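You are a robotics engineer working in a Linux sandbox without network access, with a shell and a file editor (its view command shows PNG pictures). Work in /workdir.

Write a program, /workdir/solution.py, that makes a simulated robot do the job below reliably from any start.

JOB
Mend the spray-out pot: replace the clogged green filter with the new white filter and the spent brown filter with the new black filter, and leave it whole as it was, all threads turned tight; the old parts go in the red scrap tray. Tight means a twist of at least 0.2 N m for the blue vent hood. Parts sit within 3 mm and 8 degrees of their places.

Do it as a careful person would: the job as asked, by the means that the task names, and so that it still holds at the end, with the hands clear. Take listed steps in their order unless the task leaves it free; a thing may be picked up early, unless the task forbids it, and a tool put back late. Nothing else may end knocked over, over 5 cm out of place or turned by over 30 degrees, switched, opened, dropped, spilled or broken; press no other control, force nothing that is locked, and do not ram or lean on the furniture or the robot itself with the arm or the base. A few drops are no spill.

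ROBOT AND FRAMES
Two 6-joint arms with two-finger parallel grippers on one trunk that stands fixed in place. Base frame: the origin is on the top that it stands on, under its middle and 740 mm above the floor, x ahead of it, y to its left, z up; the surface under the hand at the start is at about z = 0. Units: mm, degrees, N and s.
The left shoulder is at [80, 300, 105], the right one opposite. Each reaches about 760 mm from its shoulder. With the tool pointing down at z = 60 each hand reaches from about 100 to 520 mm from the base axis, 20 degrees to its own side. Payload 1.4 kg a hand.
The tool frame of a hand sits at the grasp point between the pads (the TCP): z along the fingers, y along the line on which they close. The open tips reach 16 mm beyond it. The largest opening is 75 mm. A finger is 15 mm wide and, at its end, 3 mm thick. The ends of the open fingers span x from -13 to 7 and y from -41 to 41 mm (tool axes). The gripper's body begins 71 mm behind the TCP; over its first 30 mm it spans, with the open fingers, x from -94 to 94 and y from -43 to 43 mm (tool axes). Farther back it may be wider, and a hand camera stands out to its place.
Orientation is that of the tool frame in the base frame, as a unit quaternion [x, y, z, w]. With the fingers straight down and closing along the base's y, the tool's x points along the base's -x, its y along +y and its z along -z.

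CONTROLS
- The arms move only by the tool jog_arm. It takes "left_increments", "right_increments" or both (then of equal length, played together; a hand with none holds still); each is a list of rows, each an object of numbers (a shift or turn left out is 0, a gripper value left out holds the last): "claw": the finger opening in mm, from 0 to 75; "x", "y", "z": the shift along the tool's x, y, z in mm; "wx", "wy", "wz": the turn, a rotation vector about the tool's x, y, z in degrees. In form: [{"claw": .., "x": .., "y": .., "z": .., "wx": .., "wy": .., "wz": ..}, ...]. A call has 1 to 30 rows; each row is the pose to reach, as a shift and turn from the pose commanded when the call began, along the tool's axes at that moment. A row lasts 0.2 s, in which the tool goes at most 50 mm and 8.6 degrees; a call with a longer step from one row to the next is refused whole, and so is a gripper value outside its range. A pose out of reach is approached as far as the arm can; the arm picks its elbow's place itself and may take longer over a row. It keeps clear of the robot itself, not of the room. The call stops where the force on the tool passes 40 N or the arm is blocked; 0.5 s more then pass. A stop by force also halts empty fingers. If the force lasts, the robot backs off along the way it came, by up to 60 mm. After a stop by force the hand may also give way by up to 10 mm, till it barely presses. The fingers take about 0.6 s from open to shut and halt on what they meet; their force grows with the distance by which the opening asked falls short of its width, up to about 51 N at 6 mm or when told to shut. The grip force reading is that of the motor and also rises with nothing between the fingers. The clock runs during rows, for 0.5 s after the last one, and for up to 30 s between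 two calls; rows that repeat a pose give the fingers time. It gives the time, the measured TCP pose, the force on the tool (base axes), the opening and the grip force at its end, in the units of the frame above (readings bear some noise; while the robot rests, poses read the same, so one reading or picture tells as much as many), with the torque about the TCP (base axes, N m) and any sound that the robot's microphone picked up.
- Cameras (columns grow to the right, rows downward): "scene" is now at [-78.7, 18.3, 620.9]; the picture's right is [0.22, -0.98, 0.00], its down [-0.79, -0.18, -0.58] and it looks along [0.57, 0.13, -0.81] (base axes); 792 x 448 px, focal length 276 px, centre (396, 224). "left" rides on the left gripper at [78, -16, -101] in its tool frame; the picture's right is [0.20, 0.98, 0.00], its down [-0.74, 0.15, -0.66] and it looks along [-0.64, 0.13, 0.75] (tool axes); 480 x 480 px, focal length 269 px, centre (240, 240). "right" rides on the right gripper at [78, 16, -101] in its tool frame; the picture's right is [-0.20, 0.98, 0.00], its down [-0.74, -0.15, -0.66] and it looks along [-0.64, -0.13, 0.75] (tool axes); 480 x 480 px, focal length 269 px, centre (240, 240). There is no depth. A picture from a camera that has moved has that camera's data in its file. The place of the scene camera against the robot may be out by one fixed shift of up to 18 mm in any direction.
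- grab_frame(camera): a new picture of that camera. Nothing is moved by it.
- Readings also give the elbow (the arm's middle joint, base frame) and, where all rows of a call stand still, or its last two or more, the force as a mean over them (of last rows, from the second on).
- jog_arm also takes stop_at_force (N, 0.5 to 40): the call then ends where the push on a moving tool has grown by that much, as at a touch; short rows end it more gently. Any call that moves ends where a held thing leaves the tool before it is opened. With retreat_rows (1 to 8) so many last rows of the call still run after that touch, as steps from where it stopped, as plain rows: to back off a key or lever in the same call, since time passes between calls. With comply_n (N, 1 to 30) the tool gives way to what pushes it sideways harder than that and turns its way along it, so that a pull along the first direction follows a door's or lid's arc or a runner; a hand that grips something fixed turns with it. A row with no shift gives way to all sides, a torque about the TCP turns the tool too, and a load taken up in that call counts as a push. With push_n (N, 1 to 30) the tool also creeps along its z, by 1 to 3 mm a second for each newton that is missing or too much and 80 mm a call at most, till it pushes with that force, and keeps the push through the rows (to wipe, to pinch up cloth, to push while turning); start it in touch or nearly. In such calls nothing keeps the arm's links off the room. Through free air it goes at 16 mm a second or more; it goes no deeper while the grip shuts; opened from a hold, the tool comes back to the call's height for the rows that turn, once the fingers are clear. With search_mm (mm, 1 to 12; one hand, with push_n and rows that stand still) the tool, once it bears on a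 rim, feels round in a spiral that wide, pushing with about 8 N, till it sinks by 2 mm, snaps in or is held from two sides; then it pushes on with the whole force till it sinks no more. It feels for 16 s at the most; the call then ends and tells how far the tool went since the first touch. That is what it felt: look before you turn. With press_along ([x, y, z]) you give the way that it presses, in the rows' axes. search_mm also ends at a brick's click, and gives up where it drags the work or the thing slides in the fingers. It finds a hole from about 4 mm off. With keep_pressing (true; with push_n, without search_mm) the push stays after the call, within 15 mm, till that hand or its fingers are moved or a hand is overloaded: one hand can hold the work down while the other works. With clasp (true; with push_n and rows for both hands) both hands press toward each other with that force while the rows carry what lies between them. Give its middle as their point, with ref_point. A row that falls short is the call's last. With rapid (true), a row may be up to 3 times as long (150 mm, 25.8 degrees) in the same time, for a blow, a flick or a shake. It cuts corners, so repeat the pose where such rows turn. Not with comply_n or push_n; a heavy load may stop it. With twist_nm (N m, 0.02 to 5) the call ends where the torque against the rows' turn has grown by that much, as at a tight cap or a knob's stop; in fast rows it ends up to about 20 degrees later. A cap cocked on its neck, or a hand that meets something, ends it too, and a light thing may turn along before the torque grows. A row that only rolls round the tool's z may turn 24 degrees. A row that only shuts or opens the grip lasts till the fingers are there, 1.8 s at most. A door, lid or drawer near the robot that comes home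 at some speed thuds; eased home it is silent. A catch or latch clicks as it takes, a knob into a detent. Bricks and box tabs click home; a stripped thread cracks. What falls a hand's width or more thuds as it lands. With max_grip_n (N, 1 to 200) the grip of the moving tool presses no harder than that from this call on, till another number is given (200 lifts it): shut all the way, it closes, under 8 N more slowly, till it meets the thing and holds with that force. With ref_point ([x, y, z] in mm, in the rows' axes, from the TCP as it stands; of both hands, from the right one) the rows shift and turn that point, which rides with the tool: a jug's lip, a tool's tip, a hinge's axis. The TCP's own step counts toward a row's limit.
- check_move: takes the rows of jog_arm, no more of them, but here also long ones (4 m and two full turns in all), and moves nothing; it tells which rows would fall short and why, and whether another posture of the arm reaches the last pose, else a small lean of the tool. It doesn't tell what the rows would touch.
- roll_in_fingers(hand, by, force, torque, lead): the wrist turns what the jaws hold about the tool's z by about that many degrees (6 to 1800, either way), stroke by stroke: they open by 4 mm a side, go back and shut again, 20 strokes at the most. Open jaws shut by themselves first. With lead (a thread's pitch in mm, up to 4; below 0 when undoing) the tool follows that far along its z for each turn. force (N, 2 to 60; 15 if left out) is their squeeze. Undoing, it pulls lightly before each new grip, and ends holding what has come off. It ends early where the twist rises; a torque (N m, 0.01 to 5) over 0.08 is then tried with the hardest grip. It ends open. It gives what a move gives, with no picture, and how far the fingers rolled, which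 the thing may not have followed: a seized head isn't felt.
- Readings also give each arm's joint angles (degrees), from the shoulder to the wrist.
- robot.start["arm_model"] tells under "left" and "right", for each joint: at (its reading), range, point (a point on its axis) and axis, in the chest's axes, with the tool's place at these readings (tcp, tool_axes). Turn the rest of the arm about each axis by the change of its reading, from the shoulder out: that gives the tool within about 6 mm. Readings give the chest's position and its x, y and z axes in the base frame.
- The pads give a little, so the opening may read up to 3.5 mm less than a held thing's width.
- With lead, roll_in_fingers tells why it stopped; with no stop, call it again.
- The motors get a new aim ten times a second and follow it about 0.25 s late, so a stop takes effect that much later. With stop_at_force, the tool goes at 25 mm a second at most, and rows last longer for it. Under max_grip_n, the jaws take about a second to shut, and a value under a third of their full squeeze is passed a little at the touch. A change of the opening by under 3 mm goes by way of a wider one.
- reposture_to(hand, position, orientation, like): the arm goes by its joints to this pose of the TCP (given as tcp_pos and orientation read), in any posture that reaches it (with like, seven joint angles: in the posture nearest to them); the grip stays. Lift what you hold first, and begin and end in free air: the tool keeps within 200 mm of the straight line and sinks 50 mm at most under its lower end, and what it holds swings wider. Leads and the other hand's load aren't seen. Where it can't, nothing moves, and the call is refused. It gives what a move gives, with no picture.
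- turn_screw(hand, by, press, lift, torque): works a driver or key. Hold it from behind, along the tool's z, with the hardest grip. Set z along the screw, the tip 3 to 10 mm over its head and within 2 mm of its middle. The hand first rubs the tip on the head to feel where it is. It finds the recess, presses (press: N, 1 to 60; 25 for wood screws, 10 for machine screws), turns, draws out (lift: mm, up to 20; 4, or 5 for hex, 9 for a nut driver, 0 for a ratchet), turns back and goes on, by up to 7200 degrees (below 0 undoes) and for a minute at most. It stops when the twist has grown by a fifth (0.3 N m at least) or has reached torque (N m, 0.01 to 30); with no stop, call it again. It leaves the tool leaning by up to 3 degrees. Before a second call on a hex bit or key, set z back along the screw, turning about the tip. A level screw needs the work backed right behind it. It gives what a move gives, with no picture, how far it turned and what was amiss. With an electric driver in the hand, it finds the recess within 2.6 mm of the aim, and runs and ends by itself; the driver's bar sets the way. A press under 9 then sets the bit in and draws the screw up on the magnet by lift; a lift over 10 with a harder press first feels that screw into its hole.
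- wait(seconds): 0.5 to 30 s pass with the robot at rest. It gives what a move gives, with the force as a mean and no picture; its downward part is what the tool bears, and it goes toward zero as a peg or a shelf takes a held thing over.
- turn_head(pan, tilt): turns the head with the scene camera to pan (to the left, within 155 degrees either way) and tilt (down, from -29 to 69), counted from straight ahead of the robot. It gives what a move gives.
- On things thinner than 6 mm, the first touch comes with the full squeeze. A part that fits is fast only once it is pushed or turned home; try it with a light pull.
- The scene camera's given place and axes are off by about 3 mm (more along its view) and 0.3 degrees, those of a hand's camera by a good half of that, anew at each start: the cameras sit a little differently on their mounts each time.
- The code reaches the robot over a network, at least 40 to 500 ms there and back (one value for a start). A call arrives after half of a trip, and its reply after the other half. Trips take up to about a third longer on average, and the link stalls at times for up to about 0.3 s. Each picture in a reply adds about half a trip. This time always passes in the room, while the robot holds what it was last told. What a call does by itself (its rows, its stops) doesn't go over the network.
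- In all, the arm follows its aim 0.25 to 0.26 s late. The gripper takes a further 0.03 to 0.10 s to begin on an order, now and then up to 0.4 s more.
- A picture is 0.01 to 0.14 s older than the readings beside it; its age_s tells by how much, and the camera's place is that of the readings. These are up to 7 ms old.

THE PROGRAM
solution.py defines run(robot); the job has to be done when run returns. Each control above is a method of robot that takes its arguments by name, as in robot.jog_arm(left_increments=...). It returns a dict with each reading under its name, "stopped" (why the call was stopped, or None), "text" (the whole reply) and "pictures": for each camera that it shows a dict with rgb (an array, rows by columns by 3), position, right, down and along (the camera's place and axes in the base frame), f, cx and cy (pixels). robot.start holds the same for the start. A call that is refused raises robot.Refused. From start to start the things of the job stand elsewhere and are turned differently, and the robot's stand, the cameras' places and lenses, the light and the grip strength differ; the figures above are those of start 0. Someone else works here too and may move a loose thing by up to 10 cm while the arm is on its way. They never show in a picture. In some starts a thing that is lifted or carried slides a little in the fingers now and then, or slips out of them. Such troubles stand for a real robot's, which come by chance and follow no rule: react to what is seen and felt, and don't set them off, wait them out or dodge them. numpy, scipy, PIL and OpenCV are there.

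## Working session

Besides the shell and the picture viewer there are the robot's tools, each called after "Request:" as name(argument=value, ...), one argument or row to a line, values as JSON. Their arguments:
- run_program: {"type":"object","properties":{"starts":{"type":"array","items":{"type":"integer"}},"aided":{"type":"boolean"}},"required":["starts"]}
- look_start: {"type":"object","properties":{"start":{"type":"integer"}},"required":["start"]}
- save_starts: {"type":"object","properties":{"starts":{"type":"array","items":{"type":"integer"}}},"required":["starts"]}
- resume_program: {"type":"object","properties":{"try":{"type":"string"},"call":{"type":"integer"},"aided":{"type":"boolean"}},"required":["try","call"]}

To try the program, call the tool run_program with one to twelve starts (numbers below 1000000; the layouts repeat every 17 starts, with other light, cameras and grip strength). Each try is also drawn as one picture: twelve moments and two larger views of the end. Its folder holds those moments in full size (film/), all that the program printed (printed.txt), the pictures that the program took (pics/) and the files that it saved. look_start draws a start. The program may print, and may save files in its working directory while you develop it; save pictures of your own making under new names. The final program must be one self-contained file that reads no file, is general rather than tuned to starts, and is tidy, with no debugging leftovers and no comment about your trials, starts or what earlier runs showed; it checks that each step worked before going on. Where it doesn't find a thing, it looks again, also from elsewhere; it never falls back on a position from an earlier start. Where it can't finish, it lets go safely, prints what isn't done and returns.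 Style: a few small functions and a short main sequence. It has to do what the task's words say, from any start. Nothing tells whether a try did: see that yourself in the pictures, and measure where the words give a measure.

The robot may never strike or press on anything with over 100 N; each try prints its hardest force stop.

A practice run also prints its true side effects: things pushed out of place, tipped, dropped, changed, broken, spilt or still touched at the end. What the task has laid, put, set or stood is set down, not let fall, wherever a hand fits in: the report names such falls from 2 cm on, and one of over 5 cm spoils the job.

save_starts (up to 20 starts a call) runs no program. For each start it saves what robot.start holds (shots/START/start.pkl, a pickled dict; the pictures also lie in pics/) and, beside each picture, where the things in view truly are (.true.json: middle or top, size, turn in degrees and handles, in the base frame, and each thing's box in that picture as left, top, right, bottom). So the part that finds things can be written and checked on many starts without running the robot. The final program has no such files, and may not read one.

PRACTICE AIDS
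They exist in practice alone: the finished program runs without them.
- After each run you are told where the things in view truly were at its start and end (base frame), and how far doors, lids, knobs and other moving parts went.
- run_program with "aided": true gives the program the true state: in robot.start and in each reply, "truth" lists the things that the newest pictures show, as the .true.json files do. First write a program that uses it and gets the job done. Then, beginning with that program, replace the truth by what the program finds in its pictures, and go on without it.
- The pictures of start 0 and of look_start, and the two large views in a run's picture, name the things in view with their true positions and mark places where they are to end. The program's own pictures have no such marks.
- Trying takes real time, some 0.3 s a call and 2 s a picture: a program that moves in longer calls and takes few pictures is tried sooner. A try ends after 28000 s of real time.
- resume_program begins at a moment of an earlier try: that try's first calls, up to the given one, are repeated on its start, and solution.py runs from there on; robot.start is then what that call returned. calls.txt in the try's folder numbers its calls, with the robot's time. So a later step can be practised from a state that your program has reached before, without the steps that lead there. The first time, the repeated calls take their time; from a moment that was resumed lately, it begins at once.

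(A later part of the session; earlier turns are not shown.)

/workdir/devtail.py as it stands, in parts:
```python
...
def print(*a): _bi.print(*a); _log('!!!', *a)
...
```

Request:
run_program(
  starts=[2040,2049,2052,2053,2054,2055,2042,2044,2047,2056,2043,2046],
)

```text
start 2040: the program ran to its end; ended at 567 s after 304 calls; force stops 0; side effects: none; picture: runs/051_start2040/film.png
truly, at the start (base frame, mm): spray-out pot middle [298.0, 1.0, 71.0], turned -112.0 degrees; white filter middle [339.0, 387.0, 8.0], turned -113.0 degrees; black filter middle [302.0, 286.0, 15.0], turned -75.0 degrees; blue vent hood middle [283.0, -34.0, 121.0], turned -112.0 degrees; scrap tray top [307.0, -239.0, 4.0], turned -105.0 degrees; red scrap tray middle [307.0, -239.0, 11.0], turned -105.0 degrees; red bead middle [318.0, -458.0, 7.0], turned -89.0 degrees; filter board middle [224.0, 218.0, 7.0], turned -97.0 degrees; spray-out pot leaflet middle [545.0, -26.0, 133.0], turned -86.0 degrees
truly, at the end (base frame, mm): spray-out pot middle [298.0, 1.0, 71.0], turned -112.0 degrees; white filter middle [284.0, -34.0, 114.0], turned -178.0 degrees; black filter middle [284.0, -33.0, 130.0], turned -125.0 degrees; blue vent hood middle [284.0, -34.0, 121.0], turned -1.0 degrees; clogged green filter middle [297.0, -274.0, 12.0], turned -126.0 degrees; spent brown filter middle [317.0, -204.0, 12.0], turned -127.0 degrees; scrap tray top [307.0, -239.0, 4.0], turned -105.0 degrees; red scrap tray middle [307.0, -239.0, 11.0], turned -105.0 degrees; filter board middle [224.0, 218.0, 7.0], turned -97.0 degrees; red bead middle [318.0, -458.0, 7.0], turned -89.0 degrees; spray-out pot leaflet middle [545.0, -26.0, 133.0], turned -86.0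 degrees
The pot is mended.

start 2049: the program ran to its end; ended at 954 s after 481 calls; force stops 0; side effects: none; picture: runs/051_start2049/film.png
truly, at the start (base frame, mm): spray-out pot middle [180.0, 24.0, 71.0], turned -52.0 degrees; white filter middle [364.0, 232.0, 13.0], turned 114.0 degrees; black filter middle [207.0, 251.0, 14.0], turned -6.0 degrees; blue vent hood middle [202.0, -6.0, 121.0], turned -52.0 degrees; scrap tray top [260.0, -193.0, 4.0], turned -92.0 degrees; filter board middle [284.0, 243.0, 7.0], turned -92.0 degrees; red scrap tray middle [260.0, -193.0, 11.0], turned -92.0 degrees; red bead middle [318.0, -458.0, 7.0], turned -89.0 degrees; spray-out pot leaflet middle [556.0, -18.0, 133.0], turned -92.0 degrees
truly, at the end (base frame, mm): spray-out pot middle [182.0, 28.0, 71.0], turned -56.0 degrees; white filter middle [202.0, -3.0, 114.0], turned 43.0 degrees; black filter middle [202.0, -3.0, 130.0], turned -114.0 degrees; blue vent hood middle [203.0, -2.0, 121.0], turned 70.0 degrees; clogged green filter middle [258.0, -231.0, 12.0], turned -67.0 degrees; spent brown filter middle [259.0, -157.0, 12.0], turned -69.0 degrees; scrap tray top [260.0, -193.0, 4.0], turned -92.0 degrees; filter board middle [284.0, 243.0, 7.0], turned -92.0 degrees; red scrap tray middle [260.0, -193.0, 11.0], turned -92.0 degrees; red bead middle [318.0, -458.0, 7.0], turned -89.0 degrees; brass key peg middle [-42.0, -118.0, 11.0], turned -89.0 degrees; spray-out pot leaflet middle [556.0, -18.0, 133.0], turned -92.0 degrees
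the black filter is nowhere to be seen
The pot is mended.

start 2052: the program ran to its end; ended at 621 s after 307 calls; force stops 0; side effects: none; picture: runs/051_start2052/film.png
truly, at the start (base frame, mm): spray-out pot middle [204.0, -68.0, 71.0], turned -55.0 degrees; white filter middle [308.0, 275.0, 17.0], turned -164.0 degrees; black filter middle [121.0, 116.0, 8.0], turned 126.0 degrees; blue vent hood middle [225.0, -99.0, 121.0], turned -55.0 degrees; scrap tray top [266.0, -290.0, 4.0], turned -99.0 degrees; red scrap tray middle [266.0, -290.0, 11.0], turned -99.0 degrees; filter board middle [310.0, 193.0, 7.0], turned -84.0 degrees; spray-out pot leaflet middle [509.0, -86.0, 133.0], turned -94.0 degrees
truly, at the end (base frame, mm): spray-out pot middle [204.0, -68.0, 71.0], turned -55.0 degrees; white filter middle [225.0, -98.0, 114.0], turned -165.0 degrees; black filter middle [225.0, -98.0, 130.0], turned 176.0 degrees; blue vent hood middle [225.0, -99.0, 121.0], turned 68.0 degrees; clogged green filter middle [261.0, -331.0, 12.0], turned -166.0 degrees; spent brown filter middle [276.0, -255.0, 12.0], turned -69.0 degrees; scrap tray top [267.0, -290.0, 4.0], turned -99.0 degrees; red scrap tray middle [267.0, -290.0, 11.0], turned -99.0 degrees; filter board middle [310.0, 193.0, 7.0], turned -84.0 degrees; red bead middle [318.0, -508.0, 7.0], turned -89.0 degrees; spray-out pot leaflet middle [509.0, -86.0, 133.0], turned -94.0 degrees; brass key peg middle [-42.0, -168.0, 11.0], turned -89.0 degrees
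The pot is mended.

start 2053: the program ran to its end; ended at 674 s after 334 calls; force stops 0; side effects: none; picture: runs/051_start2053/film.png
truly, at the start (base frame, mm): spray-out pot middle [201.0, -30.0, 71.0], turned -37.0 degrees; white filter middle [403.0, 388.0, 8.0], turned 49.0 degrees; black filter middle [153.0, 256.0, 8.0], turned -154.0 degrees; blue vent hood middle [231.0, -53.0, 121.0], turned -37.0 degrees; scrap tray top [280.0, -252.0, 4.0], turned -98.0 degrees; filter board middle [267.0, 227.0, 7.0], turned -97.0 degrees; red scrap tray middle [280.0, -252.0, 11.0], turned -98.0 degrees; red bead middle [318.0, -458.0, 7.0], turned -89.0 degrees; spray-out pot leaflet middle [508.0, 93.0, 133.0], turned -80.0 degrees
truly, at the end (base frame, mm): spray-out pot middle [202.0, -29.0, 71.0], turned -38.0 degrees; white filter middle [231.0, -52.0, 114.0], turned -58.0 degrees; black filter middle [231.0, -52.0, 130.0], turned 111.0 degrees; blue vent hood middle [231.0, -52.0, 121.0], turned 179.0 degrees; clogged green filter middle [277.0, -291.0, 12.0], turned -60.0 degrees; spent brown filter middle [284.0, -216.0, 12.0], turned -57.0 degrees; scrap tray top [280.0, -252.0, 4.0], turned -98.0 degrees; red scrap tray middle [280.0, -252.0, 11.0], turned -98.0 degrees; filter board middle [267.0, 227.0, 7.0], turned -97.0 degrees; red bead middle [318.0, -458.0, 7.0], turned -89.0 degrees; spray-out pot leaflet middle [508.0, 93.0, 133.0], turned -80.0 degrees; brass key peg middle [-42.0, -118.0, 11.0], turned -89.0 degrees
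there is no room for a hand with the black filter
The pot is mended.

start 2054: the program ran to its end; ended at 681 s after 312 calls; force stops 0; side effects: none; picture: runs/051_start2054/film.png
truly, at the start (base frame, mm): spray-out pot middle [312.0, 43.0, 71.0], turned -53.0 degrees; white filter middle [409.0, 372.0, 8.0], turned -150.0 degrees; blue vent hood middle [334.0, 13.0, 121.0], turned -53.0 degrees; scrap tray top [226.0, -200.0, 4.0], turned -105.0 degrees; red bead middle [318.0, -408.0, 7.0], turned -89.0 degrees; filter board middle [219.0, 274.0, 7.0], turned -102.0 degrees; red scrap tray middle [226.0, -200.0, 11.0], turned -105.0 degrees; spray-out pot leaflet middle [559.0, 71.0, 133.0], turned -90.0 degrees
truly, at the end (base frame, mm): spray-out pot middle [312.0, 43.0, 71.0], turned -53.0 degrees; blue vent hood middle [334.0, 13.0, 121.0], turned 70.0 degrees; clogged green filter middle [217.0, -240.0, 12.0], turned -31.0 degrees; spent brown filter middle [236.0, -165.0, 12.0], turned -36.0 degrees; scrap tray top [227.0, -200.0, 4.0], turned -105.0 degrees; filter board middle [219.0, 274.0, 7.0], turned -102.0 degrees; red scrap tray middle [227.0, -200.0, 11.0], turned -105.0 degrees; red bead middle [318.0, -408.0, 7.0], turned -89.0 degrees; spray-out pot leaflet middle [559.0, 71.0, 133.0], turned -90.0 degrees
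The pot is mended.

start 2055: the program ran to its end; ended at 564 s after 310 calls; force stops 0; side effects: none; picture: runs/051_start2055/film.png
truly, at the start (base frame, mm): spray-out pot middle [212.0, -39.0, 71.0], turned -109.0 degrees; white filter middle [219.0, 109.0, 8.0], turned 73.0 degrees; black filter middle [382.0, 216.0, 8.0], turned -149.0 degrees; blue vent hood middle [200.0, -74.0, 121.0], turned -109.0 degrees; scrap tray top [243.0, -289.0, 4.0], turned -65.0 degrees; filter board middle [249.0, 262.0, 7.0], turned -95.0 degrees; red scrap tray middle [243.0, -289.0, 11.0], turned -65.0 degrees; red bead middle [318.0, -458.0, 7.0], turned -89.0 degrees; spray-out pot leaflet middle [527.0, -48.0, 133.0], turned -90.0 degrees
truly, at the end (base frame, mm): spray-out pot middle [211.0, -39.0, 71.0], turned -108.0 degrees; white filter middle [200.0, -75.0, 114.0], turned 67.0 degrees; black filter middle [200.0, -74.0, 130.0], turned 156.0 degrees; blue vent hood middle [200.0, -75.0, 121.0], turned 4.0 degrees; clogged green filter middle [227.0, -257.0, 12.0], turned 163.0 degrees; spent brown filter middle [261.0, -324.0, 12.0], turned 161.0 degrees; scrap tray top [243.0, -289.0, 4.0], turned -65.0 degrees; red scrap tray middle [243.0, -289.0, 11.0], turned -65.0 degrees; filter board middle [249.0, 262.0, 7.0], turned -95.0 degrees; red bead middle [318.0, -458.0, 7.0], turned -89.0 degrees; spray-out pot leaflet middle [527.0, -48.0, 133.0], turned -90.0 degrees
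The pot is mended.

start 2042: the program ran to its end; ended at 645 s after 303 calls; force stops 0; side effects: none; picture: runs/051_start2042/film.png
truly, at the start (base frame, mm): spray-out pot middle [146.0, 151.0, 71.0], turned -165.0 degrees; white filter middle [372.0, 370.0, 8.0], turned 135.0 degrees; black filter middle [259.0, 294.0, 17.0], turned 165.0 degrees; blue vent hood middle [110.0, 141.0, 121.0], turned -165.0 degrees; scrap tray top [169.0, -66.0, 4.0], turned -58.0 degrees; red bead middle [268.0, -308.0, 7.0], turned -89.0 degrees; filter board middle [204.0, 353.0, 7.0], turned -87.0 degrees; spray-out pot leaflet middle [476.0, 54.0, 133.0], turned -100.0 degrees; red scrap tray middle [169.0, -66.0, 11.0], turned -58.0 degrees
truly, at the end (base frame, mm): spray-out pot middle [146.0, 151.0, 71.0], turned -166.0 degrees; blue vent hood middle [110.0, 141.0, 121.0], turned -51.0 degrees; clogged green filter middle [152.0, -34.0, 12.0], turned -172.0 degrees; spent brown filter middle [188.0, -97.0, 12.0], turned -178.0 degrees; scrap tray top [169.0, -66.0, 4.0], turned -58.0 degrees; red bead middle [268.0, -308.0, 7.0], turned -89.0 degrees; filter board middle [204.0, 353.0, 7.0], turned -87.0 degrees; red scrap tray middle [169.0, -66.0, 11.0], turned -58.0 degrees; spray-out pot leaflet middle [476.0, 54.0, 133.0], turned -100.0 degrees
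The pot is mended.

start 2044: the program ran to its end; ended at 543 s after 310 calls; force stops 0; side effects: none; picture: runs/051_start2044/film.png
truly, at the start (base frame, mm): spray-out pot middle [338.0, -11.0, 71.0], turned -93.0 degrees; white filter middle [220.0, -6.0, 8.0], turned 33.0 degrees; black filter middle [272.0, 343.0, 8.0], turned 1.0 degrees; blue vent hood middle [337.0, -48.0, 121.0], turned -93.0 degrees; scrap tray top [289.0, -247.0, 4.0], turned -86.0 degrees; red scrap tray middle [289.0, -247.0, 11.0], turned -86.0 degrees; filter board middle [301.0, 190.0, 7.0], turned -91.0 degrees; spray-out pot leaflet middle [582.0, -57.0, 133.0], turned -89.0 degrees
truly, at the end (base frame, mm): spray-out pot middle [339.0, -11.0, 71.0], turned -93.0 degrees; white filter middle [336.0, -47.0, 114.0], turned 12.0 degrees; black filter middle [335.0, -48.0, 130.0], turned -77.0 degrees; blue vent hood middle [336.0, -48.0, 121.0], turned 19.0 degrees; clogged green filter middle [288.0, -209.0, 12.0], turned -86.0 degrees; spent brown filter middle [295.0, -286.0, 12.0], turned -171.0 degrees; scrap tray top [289.0, -247.0, 4.0], turned -86.0 degrees; red scrap tray middle [289.0, -247.0, 11.0], turned -86.0 degrees; filter board middle [301.0, 190.0, 7.0], turned -91.0 degrees; red bead middle [318.0, -508.0, 7.0], turned -89.0 degrees; brass key peg middle [-42.0, -168.0, 11.0], turned -89.0 degrees; spray-out pot leaflet middle [582.0, -57.0, 133.0], turned -89.0 degrees
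The pot is mended.

start 2047: the program ran to its end; ended at 569 s after 304 calls; force stops 0; side effects: none; picture: runs/051_start2047/film.png
truly, at the start (base frame, mm): spray-out pot middle [241.0, 29.0, 71.0], turned -87.0 degrees; white filter middle [274.0, 327.0, 14.0], turned -180.0 degrees; black filter middle [375.0, 272.0, 8.0], turned -38.0 degrees; blue vent hood middle [243.0, -8.0, 121.0], turned -87.0 degrees; scrap tray top [277.0, -256.0, 4.0], turned -101.0 degrees; red scrap tray middle [277.0, -256.0, 11.0], turned -101.0 degrees; filter board middle [241.0, 226.0, 7.0], turned -84.0 degrees; spray-out pot leaflet middle [562.0, 36.0, 133.0], turned -92.0 degrees
truly, at the end (base frame, mm): spray-out pot middle [241.0, 29.0, 71.0], turned -87.0 degrees; white filter middle [243.0, -8.0, 114.0], turned 52.0 degrees; black filter middle [244.0, -8.0, 130.0], turned -91.0 degrees; blue vent hood middle [243.0, -8.0, 121.0], turned 11.0 degrees; clogged green filter middle [269.0, -298.0, 12.0], turned -101.0 degrees; spent brown filter middle [286.0, -219.0, 12.0], turned -114.0 degrees; scrap tray top [277.0, -256.0, 4.0], turned -101.0 degrees; red scrap tray middle [277.0, -256.0, 11.0], turned -101.0 degrees; filter board middle [241.0, 226.0, 7.0], turned -84.0 degrees; red bead middle [318.0, -458.0, 7.0], turned -89.0 degrees; spray-out pot leaflet middle [562.0, 36.0, 133.0], turned -92.0 degrees; brass key peg middle [-42.0, -118.0, 11.0], turned -89.0 degrees
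The pot is mended.

start 2056: the program ran to its end; ended at 577 s after 329 calls; force stops 0; side effects: none; picture: runs/051_start2056/film.png
truly, at the start (base frame, mm): spray-out pot middle [248.0, -90.0, 71.0], turned -68.0 degrees; white filter middle [168.0, 70.0, 17.0], turned 128.0 degrees; black filter middle [127.0, 208.0, 13.0], turned -162.0 degrees; blue vent hood middle [262.0, -125.0, 121.0], turned -68.0 degrees; scrap tray top [413.0, -321.0, 4.0], turned -81.0 degrees; red scrap tray middle [413.0, -321.0, 11.0], turned -81.0 degrees; red bead middle [619.0, -382.0, 7.0], turned -44.0 degrees; spray-out pot leaflet middle [439.0, 77.0, 133.0], turned -39.0 degrees; filter board middle [103.0, 110.0, 7.0], turned -48.0 degrees
truly, at the end (base frame, mm): spray-out pot middle [248.0, -90.0, 71.0], turned -68.0 degrees; white filter middle [263.0, -124.0, 114.0], turned 123.0 degrees; black filter middle [263.0, -125.0, 130.0], turned 116.0 degrees; blue vent hood middle [262.0, -125.0, 121.0], turned 60.0 degrees; clogged green filter middle [405.0, -286.0, 12.0], turned -140.0 degrees; spent brown filter middle [419.0, -358.0, 12.0], turned -149.0 degrees; scrap tray top [413.0, -321.0, 4.0], turned -81.0 degrees; red scrap tray middle [413.0, -321.0, 11.0], turned -81.0 degrees; spray-out pot leaflet middle [439.0, 77.0, 133.0], turned -39.0 degrees; filter board middle [103.0, 110.0, 7.0], turned -48.0 degrees; red bead middle [619.0, -382.0, 7.0], turned -44.0 degrees
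The pot is mended.

start 2043: the program ran to its end; ended at 584 s after 315 calls; force stops 0; side effects: none; picture: runs/051_start2043/film.png
truly, at the start (base frame, mm): spray-out pot middle [192.0, -27.0, 71.0], turned -117.0 degrees; white filter middle [302.0, 336.0, 15.0], turned 109.0 degrees; black filter middle [337.0, 82.0, 8.0], turned 98.0 degrees; blue vent hood middle [175.0, -61.0, 121.0], turned -117.0 degrees; scrap tray top [236.0, -279.0, 4.0], turned -119.0 degrees; filter board middle [343.0, 243.0, 7.0], turned -110.0 degrees; red scrap tray middle [236.0, -279.0, 11.0], turned -119.0 degrees; red bead middle [318.0, -458.0, 7.0], turned -89.0 degrees; spray-out pot leaflet middle [540.0, -119.0, 133.0], turned -88.0 degrees
truly, at the end (base frame, mm): spray-out pot middle [192.0, -29.0, 71.0], turned -118.0 degrees; blue vent hood middle [175.0, -62.0, 121.0], turned 14.0 degrees; clogged green filter middle [219.0, -314.0, 12.0], turned -129.0 degrees; spent brown filter middle [254.0, -248.0, 12.0], turned -139.0 degrees; scrap tray top [236.0, -279.0, 4.0], turned -119.0 degrees; red scrap tray middle [236.0, -279.0, 11.0], turned -119.0 degrees; filter board middle [343.0, 243.0, 7.0], turned -110.0 degrees; red bead middle [318.0, -458.0, 7.0], turned -89.0 degrees; spray-out pot leaflet middle [540.0, -119.0, 133.0], turned -88.0 degrees; brass key peg middle [-42.0, -118.0, 11.0], turned -89.0 degrees
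the black filter is not where it was
The pot is mended.

start 2046: the program ran to its end; ended at 697 s after 312 calls; force stops 0; side effects: none; picture: runs/051_start2046/film.png
truly, at the start (base frame, mm): spray-out pot middle [202.0, -85.0, 71.0], turned -80.0 degrees; white filter middle [199.0, 104.0, 13.0], turned -82.0 degrees; black filter middle [340.0, 14.0, 8.0], turned 60.0 degrees; blue vent hood middle [208.0, -122.0, 121.0], turned -80.0 degrees; scrap tray top [266.0, -305.0, 4.0], turned -60.0 degrees; red scrap tray middle [266.0, -305.0, 11.0], turned -60.0 degrees; filter board middle [233.0, 200.0, 7.0], turned -102.0 degrees; spray-out pot leaflet middle [521.0, -38.0, 133.0], turned -86.0 degrees
truly, at the end (base frame, mm): spray-out pot middle [202.0, -85.0, 71.0], turned -80.0 degrees; white filter middle [208.0, -122.0, 114.0], turned -52.0 degrees; blue vent hood middle [208.0, -122.0, 121.0], turned 45.0 degrees; clogged green filter middle [246.0, -274.0, 12.0], turned -154.0 degrees; spent brown filter middle [287.0, -340.0, 12.0], turned -152.0 degrees; scrap tray top [266.0, -305.0, 4.0], turned -60.0 degrees; red scrap tray middle [266.0, -305.0, 11.0], turned -60.0 degrees; filter board middle [233.0, 200.0, 7.0], turned -102.0 degrees; red bead middle [268.0, -508.0, 7.0], turned -89.0 degrees; spray-out pot leaflet middle [521.0, -38.0, 133.0], turned -86.0 degrees; brass key peg middle [-92.0, -168.0, 11.0], turned -89.0 degrees
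The pot is mended.
```

```bash
cd /workdir && cmp solution.py final_v2.py && echo same && wc -l solution.py && ls runs | grep '^051' && ls runs/051_start2054 && for s in 2040 2049 2052 2053 2054 2055 2042 2044 2047 2056 2043 2046; do echo "== $s"; cat runs/051_start$s/printed.txt | tail -8; done
```

```text
same
1465 solution.py
051_start2040
051_start2042
051_start2043
051_start2044
051_start2046
051_start2047
051_start2049
051_start2052
051_start2053
051_start2054
051_start2055
051_start2056
calls.txt
film
film.png
pics
printed.txt
solution.py
== 2040
The pot is mended.
== 2049
the black filter is nowhere to be seen
The pot is mended.
== 2052
The pot is mended.
== 2053
there is no room for a hand with the black filter
The pot is mended.
== 2054
The pot is mended.
== 2055
The pot is mended.
== 2042
The pot is mended.
== 2044
The pot is mended.
== 2047
The pot is mended.
== 2056
The pot is mended.
== 2043
the black filter is not where it was
The pot is mended.
== 2046
The pot is mended.
```

```bash
cd /workdir && tail -70 runs/051_start2054/calls.txt | cut -c1-220
```

```text
243 519.5 s grab_frame
244 522.0 s jog_arm
245 524.0 s jog_arm
246 529.5 s jog_arm
247 530.8 s jog_arm
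248 534.9 s jog_arm
249 536.1 s jog_arm
250 536.5 s grab_frame
251 538.8 s jog_arm
252 540.7 s jog_arm
253 547.8 s jog_arm
254 549.1 s jog_arm
255 553.2 s jog_arm
256 554.3 s jog_arm
257 554.7 s grab_frame
258 556.9 s jog_arm
259 558.8 s jog_arm
260 564.3 s jog_arm
261 565.6 s jog_arm
262 569.6 s jog_arm
263 570.8 s jog_arm
264 571.3 s grab_frame
265 573.8 s jog_arm
266 575.8 s jog_arm
267 581.3 s jog_arm
268 582.7 s jog_arm
269 586.8 s jog_arm
270 587.8 s jog_arm
271 588.2 s grab_frame
272 590.7 s jog_arm
273 592.6 s jog_arm
274 598.1 s jog_arm
275 599.4 s jog_arm
276 603.5 s jog_arm
277 604.6 s jog_arm
278 604.9 s grab_frame
279 607.1 s jog_arm
280 609.0 s jog_arm
281 615.0 s jog_arm
282 616.2 s jog_arm
283 620.6 s jog_arm
284 621.7 s jog_arm
285 622.0 s grab_frame
286 624.2 s jog_arm
287 626.1 s jog_arm
288 631.8 s jog_arm
289 633.1 s jog_arm
290 637.2 s jog_arm
291 638.5 s jog_arm
292 638.8 s grab_frame
293 641.1 s jog_arm
294 643.0 s jog_arm
295 649.7 s jog_arm
296 651.1 s jog_arm
297 655.1 s jog_arm
298 656.3 s jog_arm
299 656.7 s grab_frame
300 659.2 s jog_arm
301 661.1 s jog_arm
302 662.7 s jog_arm
303 664.1 s jog_arm
304 665.7 s jog_arm
305 667.2 s jog_arm
306 668.8 s jog_arm
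307 670.1 s jog_arm
308 672.1 s jog_arm
309 672.4 s grab_frame
310 675.8 s jog_arm
311 677.1 s jog_arm
312 680.6 s jog_arm
```

```bash
cd /workdir && cat > /tmp/tile51.py <<'EOF'
import glob,sys
from PIL import Image, ImageDraw
starts=sys.argv[2:]
W=190
rows=[]
for s in starts:
    f=[p for p in sorted(glob.glob(f'runs/051_start{s}/pics/*.png')) if 'scene' not in p]
    rows.append((s,f[-28:-18]))
im=Image.new('RGB',(W*10,W*len(rows)))
d=ImageDraw.Draw(im)
for i,(s,fs) in enumerate(rows):
    for j,p in enumerate(fs):
        im.paste(Image.open(p).convert('RGB').resize((W,W)),(j*W,i*W))
        d.text((j*W+2,i*W+2),s+' '+p.split('/')[-1],fill=(255,255,0))
im.save(sys.argv[1])
EOF
python3 /tmp/tile51.py pics/z.png 2054 2042 2043 2046
for s in 2040 2049 2052 2053 2054 2055 2042 2044 2047 2056 2043 2046; do python3 - <<EOF
L=[l.split() for l in open('runs/051_start$s/calls.txt') if l[0].isdigit()]
t=[float(l[1]) for l in L]; n=[l[3] for l in L]
g=[i for i in range(len(L)) if n[i]=='grab_frame']
out=[]
for a,b in zip(g[-13:-1],g[-12:]):
    out.append((b-a, round(t[a+3]-t[a+2],1) if a+3<len(t) else None))
print($s,out)
EOF
done
```

```text
2040 [(2, 4.3), (2, 1.3), (2, 1.7), (7, 5.3), (7, 5.3), (7, 5.7), (7, 5.3), (7, 5.3), (7, 6.5), (7, 6.5), (7, 6.1), (12, 1.3)]
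2049 [(2, 1.5), (2, 2.1), (7, 5.8), (2, 2.3), (8, 8.4), (32, 1.4), (32, 1.4), (31, 1.4), (32, 1.4), (32, 1.3), (32, 1.3), (10, 1.4)]
2052 [(2, 4.4), (2, 1.4), (2, 2.1), (7, 5.4), (7, 5.4), (7, 5.4), (7, 5.3), (7, 6.2), (7, 5.4), (7, 5.3), (7, 5.4), (9, 1.4)]
2053 [(2, 4.4), (2, 1.3), (2, 2.2), (7, 5.4), (7, 5.3), (7, 5.3), (7, 5.4), (7, 5.3), (7, 5.4), (7, 5.5), (7, 5.4), (13, 1.4)]
2054 [(2, 4.3), (2, 1.5), (2, 2.5), (7, 5.5), (7, 7.1), (7, 5.5), (7, 5.5), (7, 5.5), (7, 6.0), (7, 5.7), (7, 6.7), (10, 1.6)]
2055 [(2, 3.9), (2, 1.0), (2, 1.8), (7, 5.3), (7, 5.2), (7, 5.2), (7, 5.2), (7, 6.0), (7, 5.2), (7, 5.2), (7, 6.4), (13, 1.2)]
2042 [(2, 4.5), (2, 1.4), (2, 2.1), (7, 5.4), (7, 5.5), (7, 5.4), (7, 5.5), (7, 5.4), (7, 5.4), (7, 5.5), (7, 6.0), (9, 1.4)]
2044 [(2, 3.9), (2, 1.1), (2, 2.0), (7, 5.2), (7, 5.2), (7, 5.2), (7, 5.2), (7, 5.7), (7, 5.5), (7, 5.2), (7, 5.9), (13, 1.2)]
2047 [(2, 4.0), (2, 1.1), (2, 2.1), (7, 5.2), (7, 5.3), (7, 5.5), (7, 5.3), (7, 5.3), (7, 5.3), (7, 5.3), (7, 5.7), (10, 1.3)]
2056 [(2, 4.1), (2, 1.0), (2, 1.8), (7, 6.0), (7, 5.2), (7, 5.2), (7, 5.2), (7, 5.2), (7, 5.6), (7, 5.1), (7, 6.4), (9, 1.2)]
2043 [(2, 3.9), (2, 1.3), (2, 1.9), (7, 5.7), (7, 5.3), (7, 5.2), (7, 6.1), (7, 5.3), (7, 5.3), (7, 5.2), (7, 6.0), (9, 1.3)]
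2046 [(2, 4.7), (2, 1.7), (2, 2.4), (7, 6.0), (7, 5.5), (7, 5.7), (7, 5.6), (7, 5.6), (7, 5.6), (7, 5.6), (7, 6.0), (11, 1.6)]
```

View /workdir/pics/z.png

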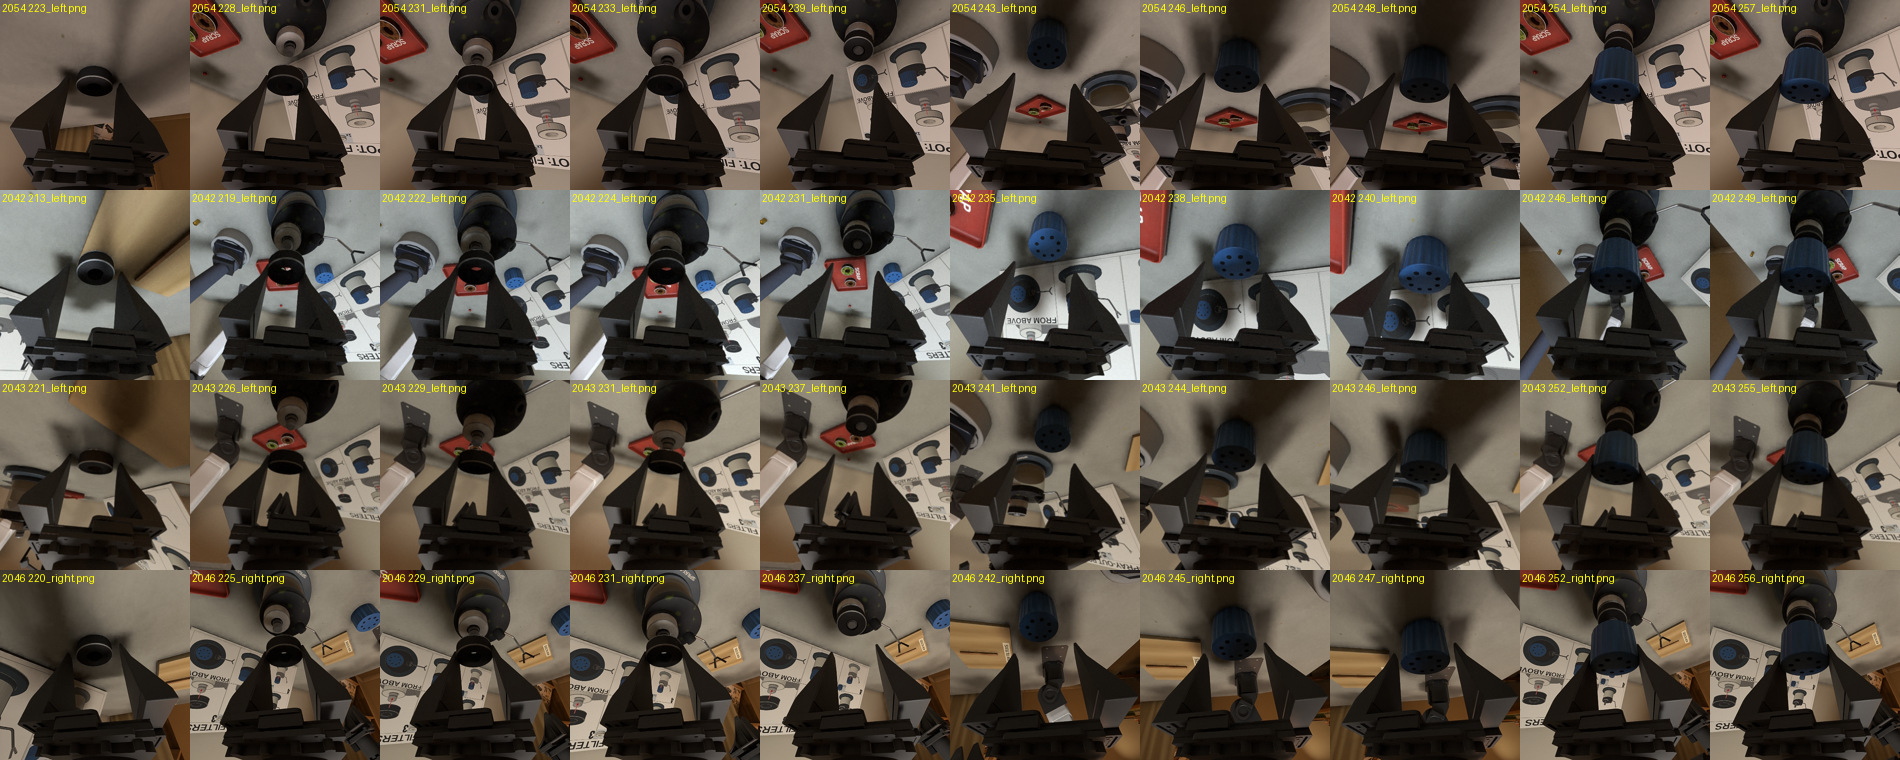

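View /workdir/runs/051_start2049/film.png

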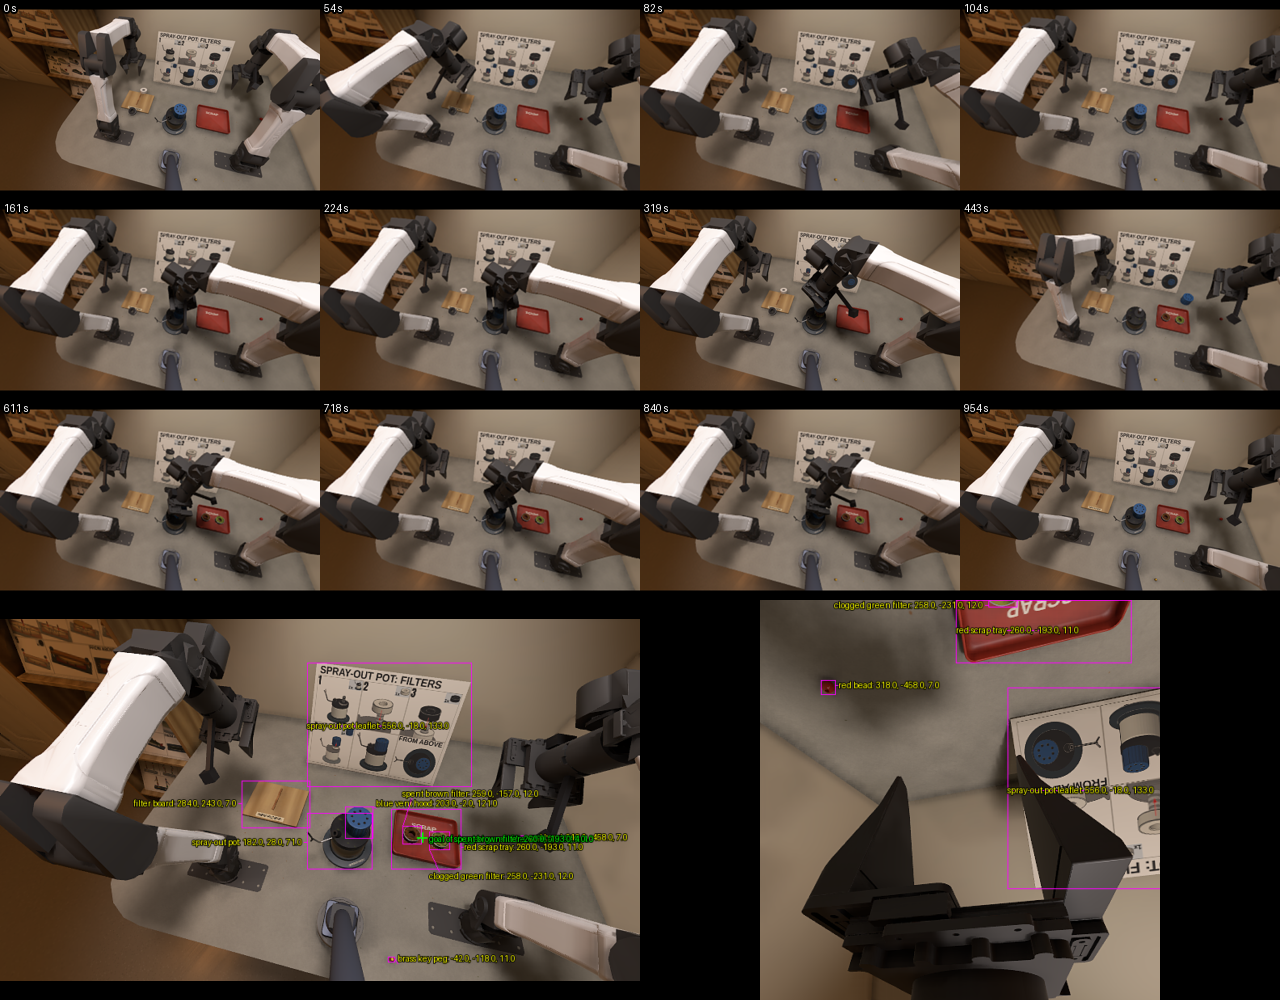

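```bash
cd /workdir && awk '$1>=195' runs/051_start2049/calls.txt | awk '{printf "%s:%s:%s  ", $1,$2,substr($4,1,4)} END{print ""}' | fold -w 200; ls runs/051_start2049/pics | grep png | tr '\n' ' '; head -3 runs/051_start2049/calls.txt
```

```text
195:481.2:grab  196:484.9:chec  197:490.5:jog_  198:490.9:grab  199:493.9:chec  200:495.6:jog_  201:496.0:grab  202:497.7:jog_  203:498.1:grab  204:501.1:jog_  205:503.5:jog_  206:504.4:chec  207:508.
9:jog_  208:509.4:grab  209:511.9:chec  210:513.3:jog_  211:513.7:grab  212:515.3:jog_  213:515.6:grab  214:517.1:jog_  215:520.7:jog_  216:522.0:jog_  217:524.5:jog_  218:524.8:grab  219:529.5:jog_  
220:531.0:jog_  221:531.8:chec  222:533.8:jog_  223:534.2:grab  224:536.8:chec  225:538.5:jog_  226:538.8:grab  227:540.5:jog_  228:540.9:grab  229:543.2:jog_  230:545.7:jog_  231:546.5:chec  232:550.
3:jog_  233:550.7:grab  234:554.7:chec  235:555.8:jog_  236:556.1:grab  237:557.8:jog_  238:558.2:grab  239:559.8:jog_  240:565.0:jog_  241:566.3:jog_  242:568.6:jog_  243:568.9:grab  244:571.2:jog_  
245:571.9:chec  246:573.0:jog_  247:573.4:grab  248:576.1:chec  249:577.8:jog_  250:578.2:grab  251:580.2:jog_  252:580.6:grab  253:582.3:jog_  254:582.6:grab  255:585.4:jog_  256:585.8:grab  257:590.
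3:jog_  258:590.7:grab  259:592.2:jog_  260:592.5:grab  261:594.6:jog_  262:596.5:jog_  263:602.3:jog_  264:603.6:jog_  265:607.7:jog_  266:608.7:jog_  267:609.1:grab  268:610.6:jog_  269:610.9:grab  
270:613.2:jog_  271:615.1:jog_  272:623.5:jog_  273:625.4:jog_  274:626.8:jog_  275:630.9:jog_  276:632.1:jog_  277:632.5:grab  278:634.7:jog_  279:636.6:jog_  280:638.0:jog_  281:639.9:jog_  282:641.
4:jog_  283:642.8:jog_  284:644.4:jog_  285:646.0:jog_  286:647.5:jog_  287:648.9:jog_  288:650.4:jog_  289:651.9:jog_  290:653.6:jog_  291:655.1:jog_  292:656.5:jog_  293:658.1:jog_  294:659.5:jog_  
295:661.0:jog_  296:662.5:jog_  297:663.9:jog_  298:665.4:jog_  299:666.8:jog_  300:668.3:jog_  301:669.7:jog_  302:671.2:jog_  303:672.7:jog_  304:674.2:jog_  305:675.8:jog_  306:677.0:jog_  307:681.
2:jog_  308:682.2:jog_  309:682.6:grab  310:684.9:jog_  311:686.7:jog_  312:688.1:jog_  313:689.9:jog_  314:691.5:jog_  315:693.1:jog_  316:694.6:jog_  317:696.1:jog_  318:697.5:jog_  319:699.0:jog_  
320:700.5:jog_  321:702.0:jog_  322:703.5:jog_  323:705.0:jog_  324:706.5:jog_  325:707.9:jog_  326:709.4:jog_  327:710.9:jog_  328:712.4:jog_  329:713.9:jog_  330:715.4:jog_  331:716.8:jog_  332:718.
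3:jog_  333:719.8:jog_  334:721.5:jog_  335:722.9:jog_  336:724.4:jog_  337:725.9:jog_  338:727.1:jog_  339:731.0:jog_  340:732.1:jog_  341:732.5:grab  342:735.1:jog_  343:737.0:jog_  344:738.4:jog_  
345:740.3:jog_  346:741.7:jog_  347:743.3:jog_  348:744.7:jog_  349:746.2:jog_  350:747.7:jog_  351:749.1:jog_  352:750.6:jog_  353:752.1:jog_  354:753.6:jog_  355:755.1:jog_  356:756.5:jog_  357:758.
0:jog_  358:759.5:jog_  359:760.9:jog_  360:762.4:jog_  361:763.8:jog_  362:765.3:jog_  363:766.8:jog_  364:768.3:jog_  365:769.8:jog_  366:771.3:jog_  367:772.8:jog_  368:774.2:jog_  369:775.5:jog_  
370:779.5:jog_  371:780.6:jog_  372:781.0:grab  373:783.3:jog_  374:785.1:jog_  375:786.5:jog_  376:788.4:jog_  377:789.8:jog_  378:791.3:jog_  379:792.8:jog_  380:794.3:jog_  381:795.7:jog_  382:797.
2:jog_  383:798.7:jog_  384:800.3:jog_  385:801.7:jog_  386:803.2:jog_  387:804.6:jog_  388:806.1:jog_  389:807.6:jog_  390:809.1:jog_  391:810.5:jog_  392:812.1:jog_  393:813.6:jog_  394:815.0:jog_  
395:816.6:jog_  396:818.1:jog_  397:819.5:jog_  398:821.0:jog_  399:822.5:jog_  400:824.0:jog_  401:825.3:jog_  402:829.4:jog_  403:830.4:jog_  404:830.8:grab  405:833.2:jog_  406:835.1:jog_  407:836.
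4:jog_  408:838.2:jog_  409:839.8:jog_  410:841.3:jog_  411:842.7:jog_  412:844.2:jog_  413:845.7:jog_  414:847.2:jog_  415:848.7:jog_  416:850.1:jog_  417:851.6:jog_  418:853.0:jog_  419:854.5:jog_  
420:856.0:jog_  421:857.5:jog_  422:859.0:jog_  423:860.5:jog_  424:862.0:jog_  425:863.4:jog_  426:864.9:jog_  427:866.3:jog_  428:867.8:jog_  429:869.2:jog_  430:870.7:jog_  431:872.2:jog_  432:873.
6:jog_  433:875.0:jog_  434:878.8:jog_  435:879.9:jog_  436:880.3:grab  437:882.8:jog_  438:884.7:jog_  439:886.0:jog_  440:887.9:jog_  441:889.4:jog_  442:890.9:jog_  443:892.4:jog_  444:893.8:jog_  
445:895.4:jog_  446:897.0:jog_  447:898.4:jog_  448:899.9:jog_  449:901.4:jog_  450:902.9:jog_  451:904.5:jog_  452:906.1:jog_  453:907.6:jog_  454:909.0:jog_  455:910.5:jog_  456:912.0:jog_  457:913.
5:jog_  458:914.9:jog_  459:916.4:jog_  460:917.9:jog_  461:919.3:jog_  462:920.8:jog_  463:922.3:jog_  464:923.8:jog_  465:925.0:jog_  466:928.9:jog_  467:929.9:jog_  468:930.3:grab  469:932.6:jog_  
470:934.5:jog_  471:935.9:jog_  472:937.4:jog_  473:938.8:jog_  474:940.3:jog_  475:941.8:jog_  476:943.0:jog_  477:944.8:jog_  478:945.2:grab  479:948.8:jog_  480:950.0:jog_  481:953.8:jog_  
000_left.png 000_right.png 000_scene.png 001_scene.png 005_scene.png 006_scene.png 007_scene.png 008_left.png 011_scene.png 012_left.png 015_scene.png 016_left.png 019_scene.png 020_right.png 023_scene.png 024_right.png 027_scene.png 028_right.png 031_scene.png 032_scene.png 036_right.png 040_right.png 042_right.png 044_right.png 047_right.png 049_right.png 051_right.png 060_right.png 069_right.png 077_right.png 086_right.png 094_right.png 102_right.png 110_right.png 112_right.png 120_right.png 128_right.png 131_right.png 133_right.png 135_scene.png 138_right.png 146_right.png 150_right.png 153_right.png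 156_right.png 161_right.png 169_right.png 173_right.png 177_right.png 179_right.png 184_right.png 193_right.png 198_left.png 202_left.png 204_left.png 209_left.png 212_left.png 214_left.png 220_left.png 224_left.png 227_left.png 231_left.png 233_left.png 238_left.png 241_left.png 243_left.png 249_left.png 254_right.png 257_right.png 259_right.png 265_right.png 268_right.png 270_right.png 275_right.png 279_right.png 282_right.png 285_right.png 287_right.png 289_right.png 291_right.png 293_right.png 300_right.png 302_right.png 311_right.png 345_right.png 378_right.png 410_right.png 443_right.png 476_right.png 509_right.png 520_right.png 1 0.3 s grab_frame
2 25.3 s jog_arm
3 28.5 s jog_arm
```

```bash
cd /workdir && grep -n "^def \|^class \|    def " solution.py | sed -n 1,200p; cat build.sh; ls src
```

```text
23:class Trouble(Exception):
27:class Missing(Trouble):
31:class Cramped(Trouble):
40:def frame(at=(0, 0, 0), turn=(0, 0, 0)):
49:def spin(angle, axis=UP):
53:def rise(height):
57:def turn_of(pose):
61:def apply(pose, points):
65:def upright(at, axis=UP):
70:def unspun(pose):
74:def between(start, end, count=100):
80:def apart(a, b):
84:def unit(v):
88:def heading_of(v):
92:def angle_between(a, b):
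96:def circle(count):
101:def rectangle(x, y, z):
107:def grid(xs, ys):
116:class Shape:
123:    def __init__(self, drums=(), rings=(), sides=(), lines=()):
126:    def topped(self, other, z):
132:    def edges(self, eye):
158:def chain(corners, look):
194:def finger_contours(gap):
207:class View:
215:    def __init__(self, picture, correction=np.eye(4)):
223:    def project(self, points):
227:    def cover(self, points):
233:    def sample(image, pixels):
239:    def at(self, image, points):
243:    def tones(self):
251:    def trace(self, shape, pose):
258:    def contrast(self, pixels, normals, looks, reach):
268:    def nearest_edges(self, pixels, normals, looks, reach):
279:def fit(view, shape, start, spread, reaches=(5, 4, 3, 2, 1.5, 1.5)):
305:def best_of(scored):
309:def search(view, shape, guesses, radius, spread):
330:def patches(view, image, z, inside, outside, least, count, headings=(0,), size=40, region=None):
336:    def mean_over(test, heading):
348:def band(inner, outer):
354:def balls(centres, radius):
360:class Thing:
364:    def room(self, pose):
367:    def has_colour(self, view, pose):
370:    def surest(self, view, matches):
373:    def see(self, view, radius):
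383:class Leaflet(Thing):
388:    def near(self, view, pose, radius):
391:    def anywhere(self, view):
396:    def table_in_front(self):
401:class Filter(Thing):
407:    def __init__(self, colour):
411:    def tones_at(self, view, pose, radius=15.5):
414:    def has_colour(self, view, pose):
425:    def near(self, view, pose, radius):
428:    def anywhere(self, view):
438:class StandingFilter(Filter):
444:    def beside(self, distance):
448:    def faces(self, view, pose):
451:    def colouring(self, view):
455:    def has_colour(self, view, pose):
463:    def near(self, view, pose, radius):
468:    def anywhere(self, view):
474:class Hood(Thing):
483:    def near(self, view, pose, radius):
491:    def anywhere(self, view):
494:        def blobs(z):
502:class Pot(Thing):
509:    def __init__(self, filters, hood):
513:    def shape(self):
519:    def seat(self, part):
524:    def holds(self, part):
527:    def see(self, view, radius):
534:    def see_by_hood(self, view, radius):
547:    def has_caught(self, part, view):
554:    def near(self, view, pose, radius):
557:    def anywhere(self, view):
564:class Board(Thing):
568:    def covers(self, points):
575:    def see(self, view, radius):
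576:        def within(margin):
585:class Tray(Thing):
589:    def seat(self, part):
592:    def holds(self, part):
595:    def keep_clear_of(self, part):
598:    def see(self, view, radius):
615:class Spot(Thing):
619:    def __init__(self, pose):
622:    def seat(self, part):
625:    def holds(self, part):
628:    def see(self, view, radius):
632:def bare_patches(view):
651:class Linkage:
654:    def __init__(self, side):
658:    def joints(self, tools):
669:    def links(self, joints):
676:    def bent(self, tools, angles):
680:    def room(self, joints, gap=75, extra=np.empty((0, 4))):
692:    def bulk(self, tool, margin):
695:    def raised(self, swing=0, reach=210, height=210, lean=25):
700:class Arm(Linkage):
703:    def __init__(self, robot, side):
714:    def read(self, reply):
719:    def calibrate(self, pot):
724:        def errors(slack):
733:    def take(self, part, pose):
738:    def view(self):
753:    def steps_to(self, poses):
757:    def rows(self, steps, claw=None):
762:    def can_follow(self, poses):
765:    def send(self, poses, claw=None, **options):
780:    def give_in(self, goal):
789:    def follow(self, path, pace=30, turn_pace=6, **options):
800:    def move(self, goal, pace=12):
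803:    def set_fingers(self, gap, **options):
807:    def pressing(self, force):
810:    def press(self, force, depth=0):
820:    def back_off(self):
837:class Hold(NamedTuple):
845:def in_hand(height, lean, sideways=0):
850:def under_corner(height, lean, sideways):
856:def tool_for(place, heading, held):
861:def way_down(place, heading, held, turning):
867:def tightness(arm, joints, gap, obstacles, load=np.empty((0, 4))):
884:def rate_headings(hold, place, obstacles, turning=False):
895:def least_cost(hold, place, obstacles):
899:def route(arm, goal, obstacles):
907:    def lengths(plan):
910:    def sampled(plan, count):
914:    def cost(plan):
923:class Bench:
926:    def __init__(self, robot):
934:    def other(self, arm):
937:    def obstacles(self, arm, ignored=None):
944:    def travel(self, arm, path):
950:    def withdraw(self, arm, inward=0):
955:    def park(self, *arms):
960:    def holds(self, part, onward=None):
967:    def misgivings(self, hold, place, heading):
974:    def approach(self, part, place, holds, turning=False, rough=False):
994:    def head_view(self):
997:    def views(self):
1008:    def cropped(self, view):
1014:    def sees(self, thing, view):
1017:    def find(self, thing):
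1022:    def find_fallen(self, part):
1036:    def locate(self, *things):
1041:    def lose(self, part):
1046:    def grip_cost(self, part, place):
1051:    def way_out(self, part):
1055:        def cost(shift):
1063:    def spots_for(self, arm):
1076:    def free_spot(self, arm):
1095:def survey(bench):
1109:def reach_over(bench, part, holds, thing, place, turning=False):
1128:def close_in(arm, thing, place, heading, height, tolerance):
1142:def reach_round(bench, part, holds, thing, place, turning=False):
1150:def get_at(bench, part, onward=None):
1157:def grip(arm, part):
1163:def let_go(arm, opening=75):
1169:def progress(arm, path):
1173:def strokes(bench, arm, heading, way):
1195:def turn_briskly(arm, path, **options):
1200:def turn_tight(arm, path):
1211:def unscrew(bench):
1231:def hooks(bench, part):
1237:def draw_out(bench, part):
1241:    def onward(hook):
1256:def hook_in(arm, part, heading):
1264:def unhook(arm):
1277:def pick_up(bench, part, onward):
1293:def put_on_post(bench, arm, part, heading):
1298:        def place():
1310:def lower(arm, place, heading):
1315:def put_down(bench, arm, goal):
1330:def tip_over(bench, hood):
1346:def lay_flat(bench, part):
1352:    def cost(way):
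1364:def bring(bench, part, goal):
1375:def scrap(bench, part):
1380:def take_off_hood(bench):
1387:def stand_up(bench, hood):
1396:def screw_on(bench):
1413:def free_hands(bench):
1423:def clear_away(bench):
1428:def empty_hands(bench):
1436:def persist(bench, step, *arguments):
1452:def run(robot):
#!/bin/bash
# build.sh [final | extra dev file]
cd /workdir
cat src/[a-h]_*.py > solution.py
if [ "$1" != final ]; then cat devtail.py $1 >> solution.py; fi
python -m pyflakes solution.py 2>/dev/null | head; python -c "import ast;ast.parse(open('solution.py').read())"
a_geometry.py
b_shapes.py
c_vision.py
d_things.py
e_arms.py
f_plan.py
g_bench.py
h_steps.py
```

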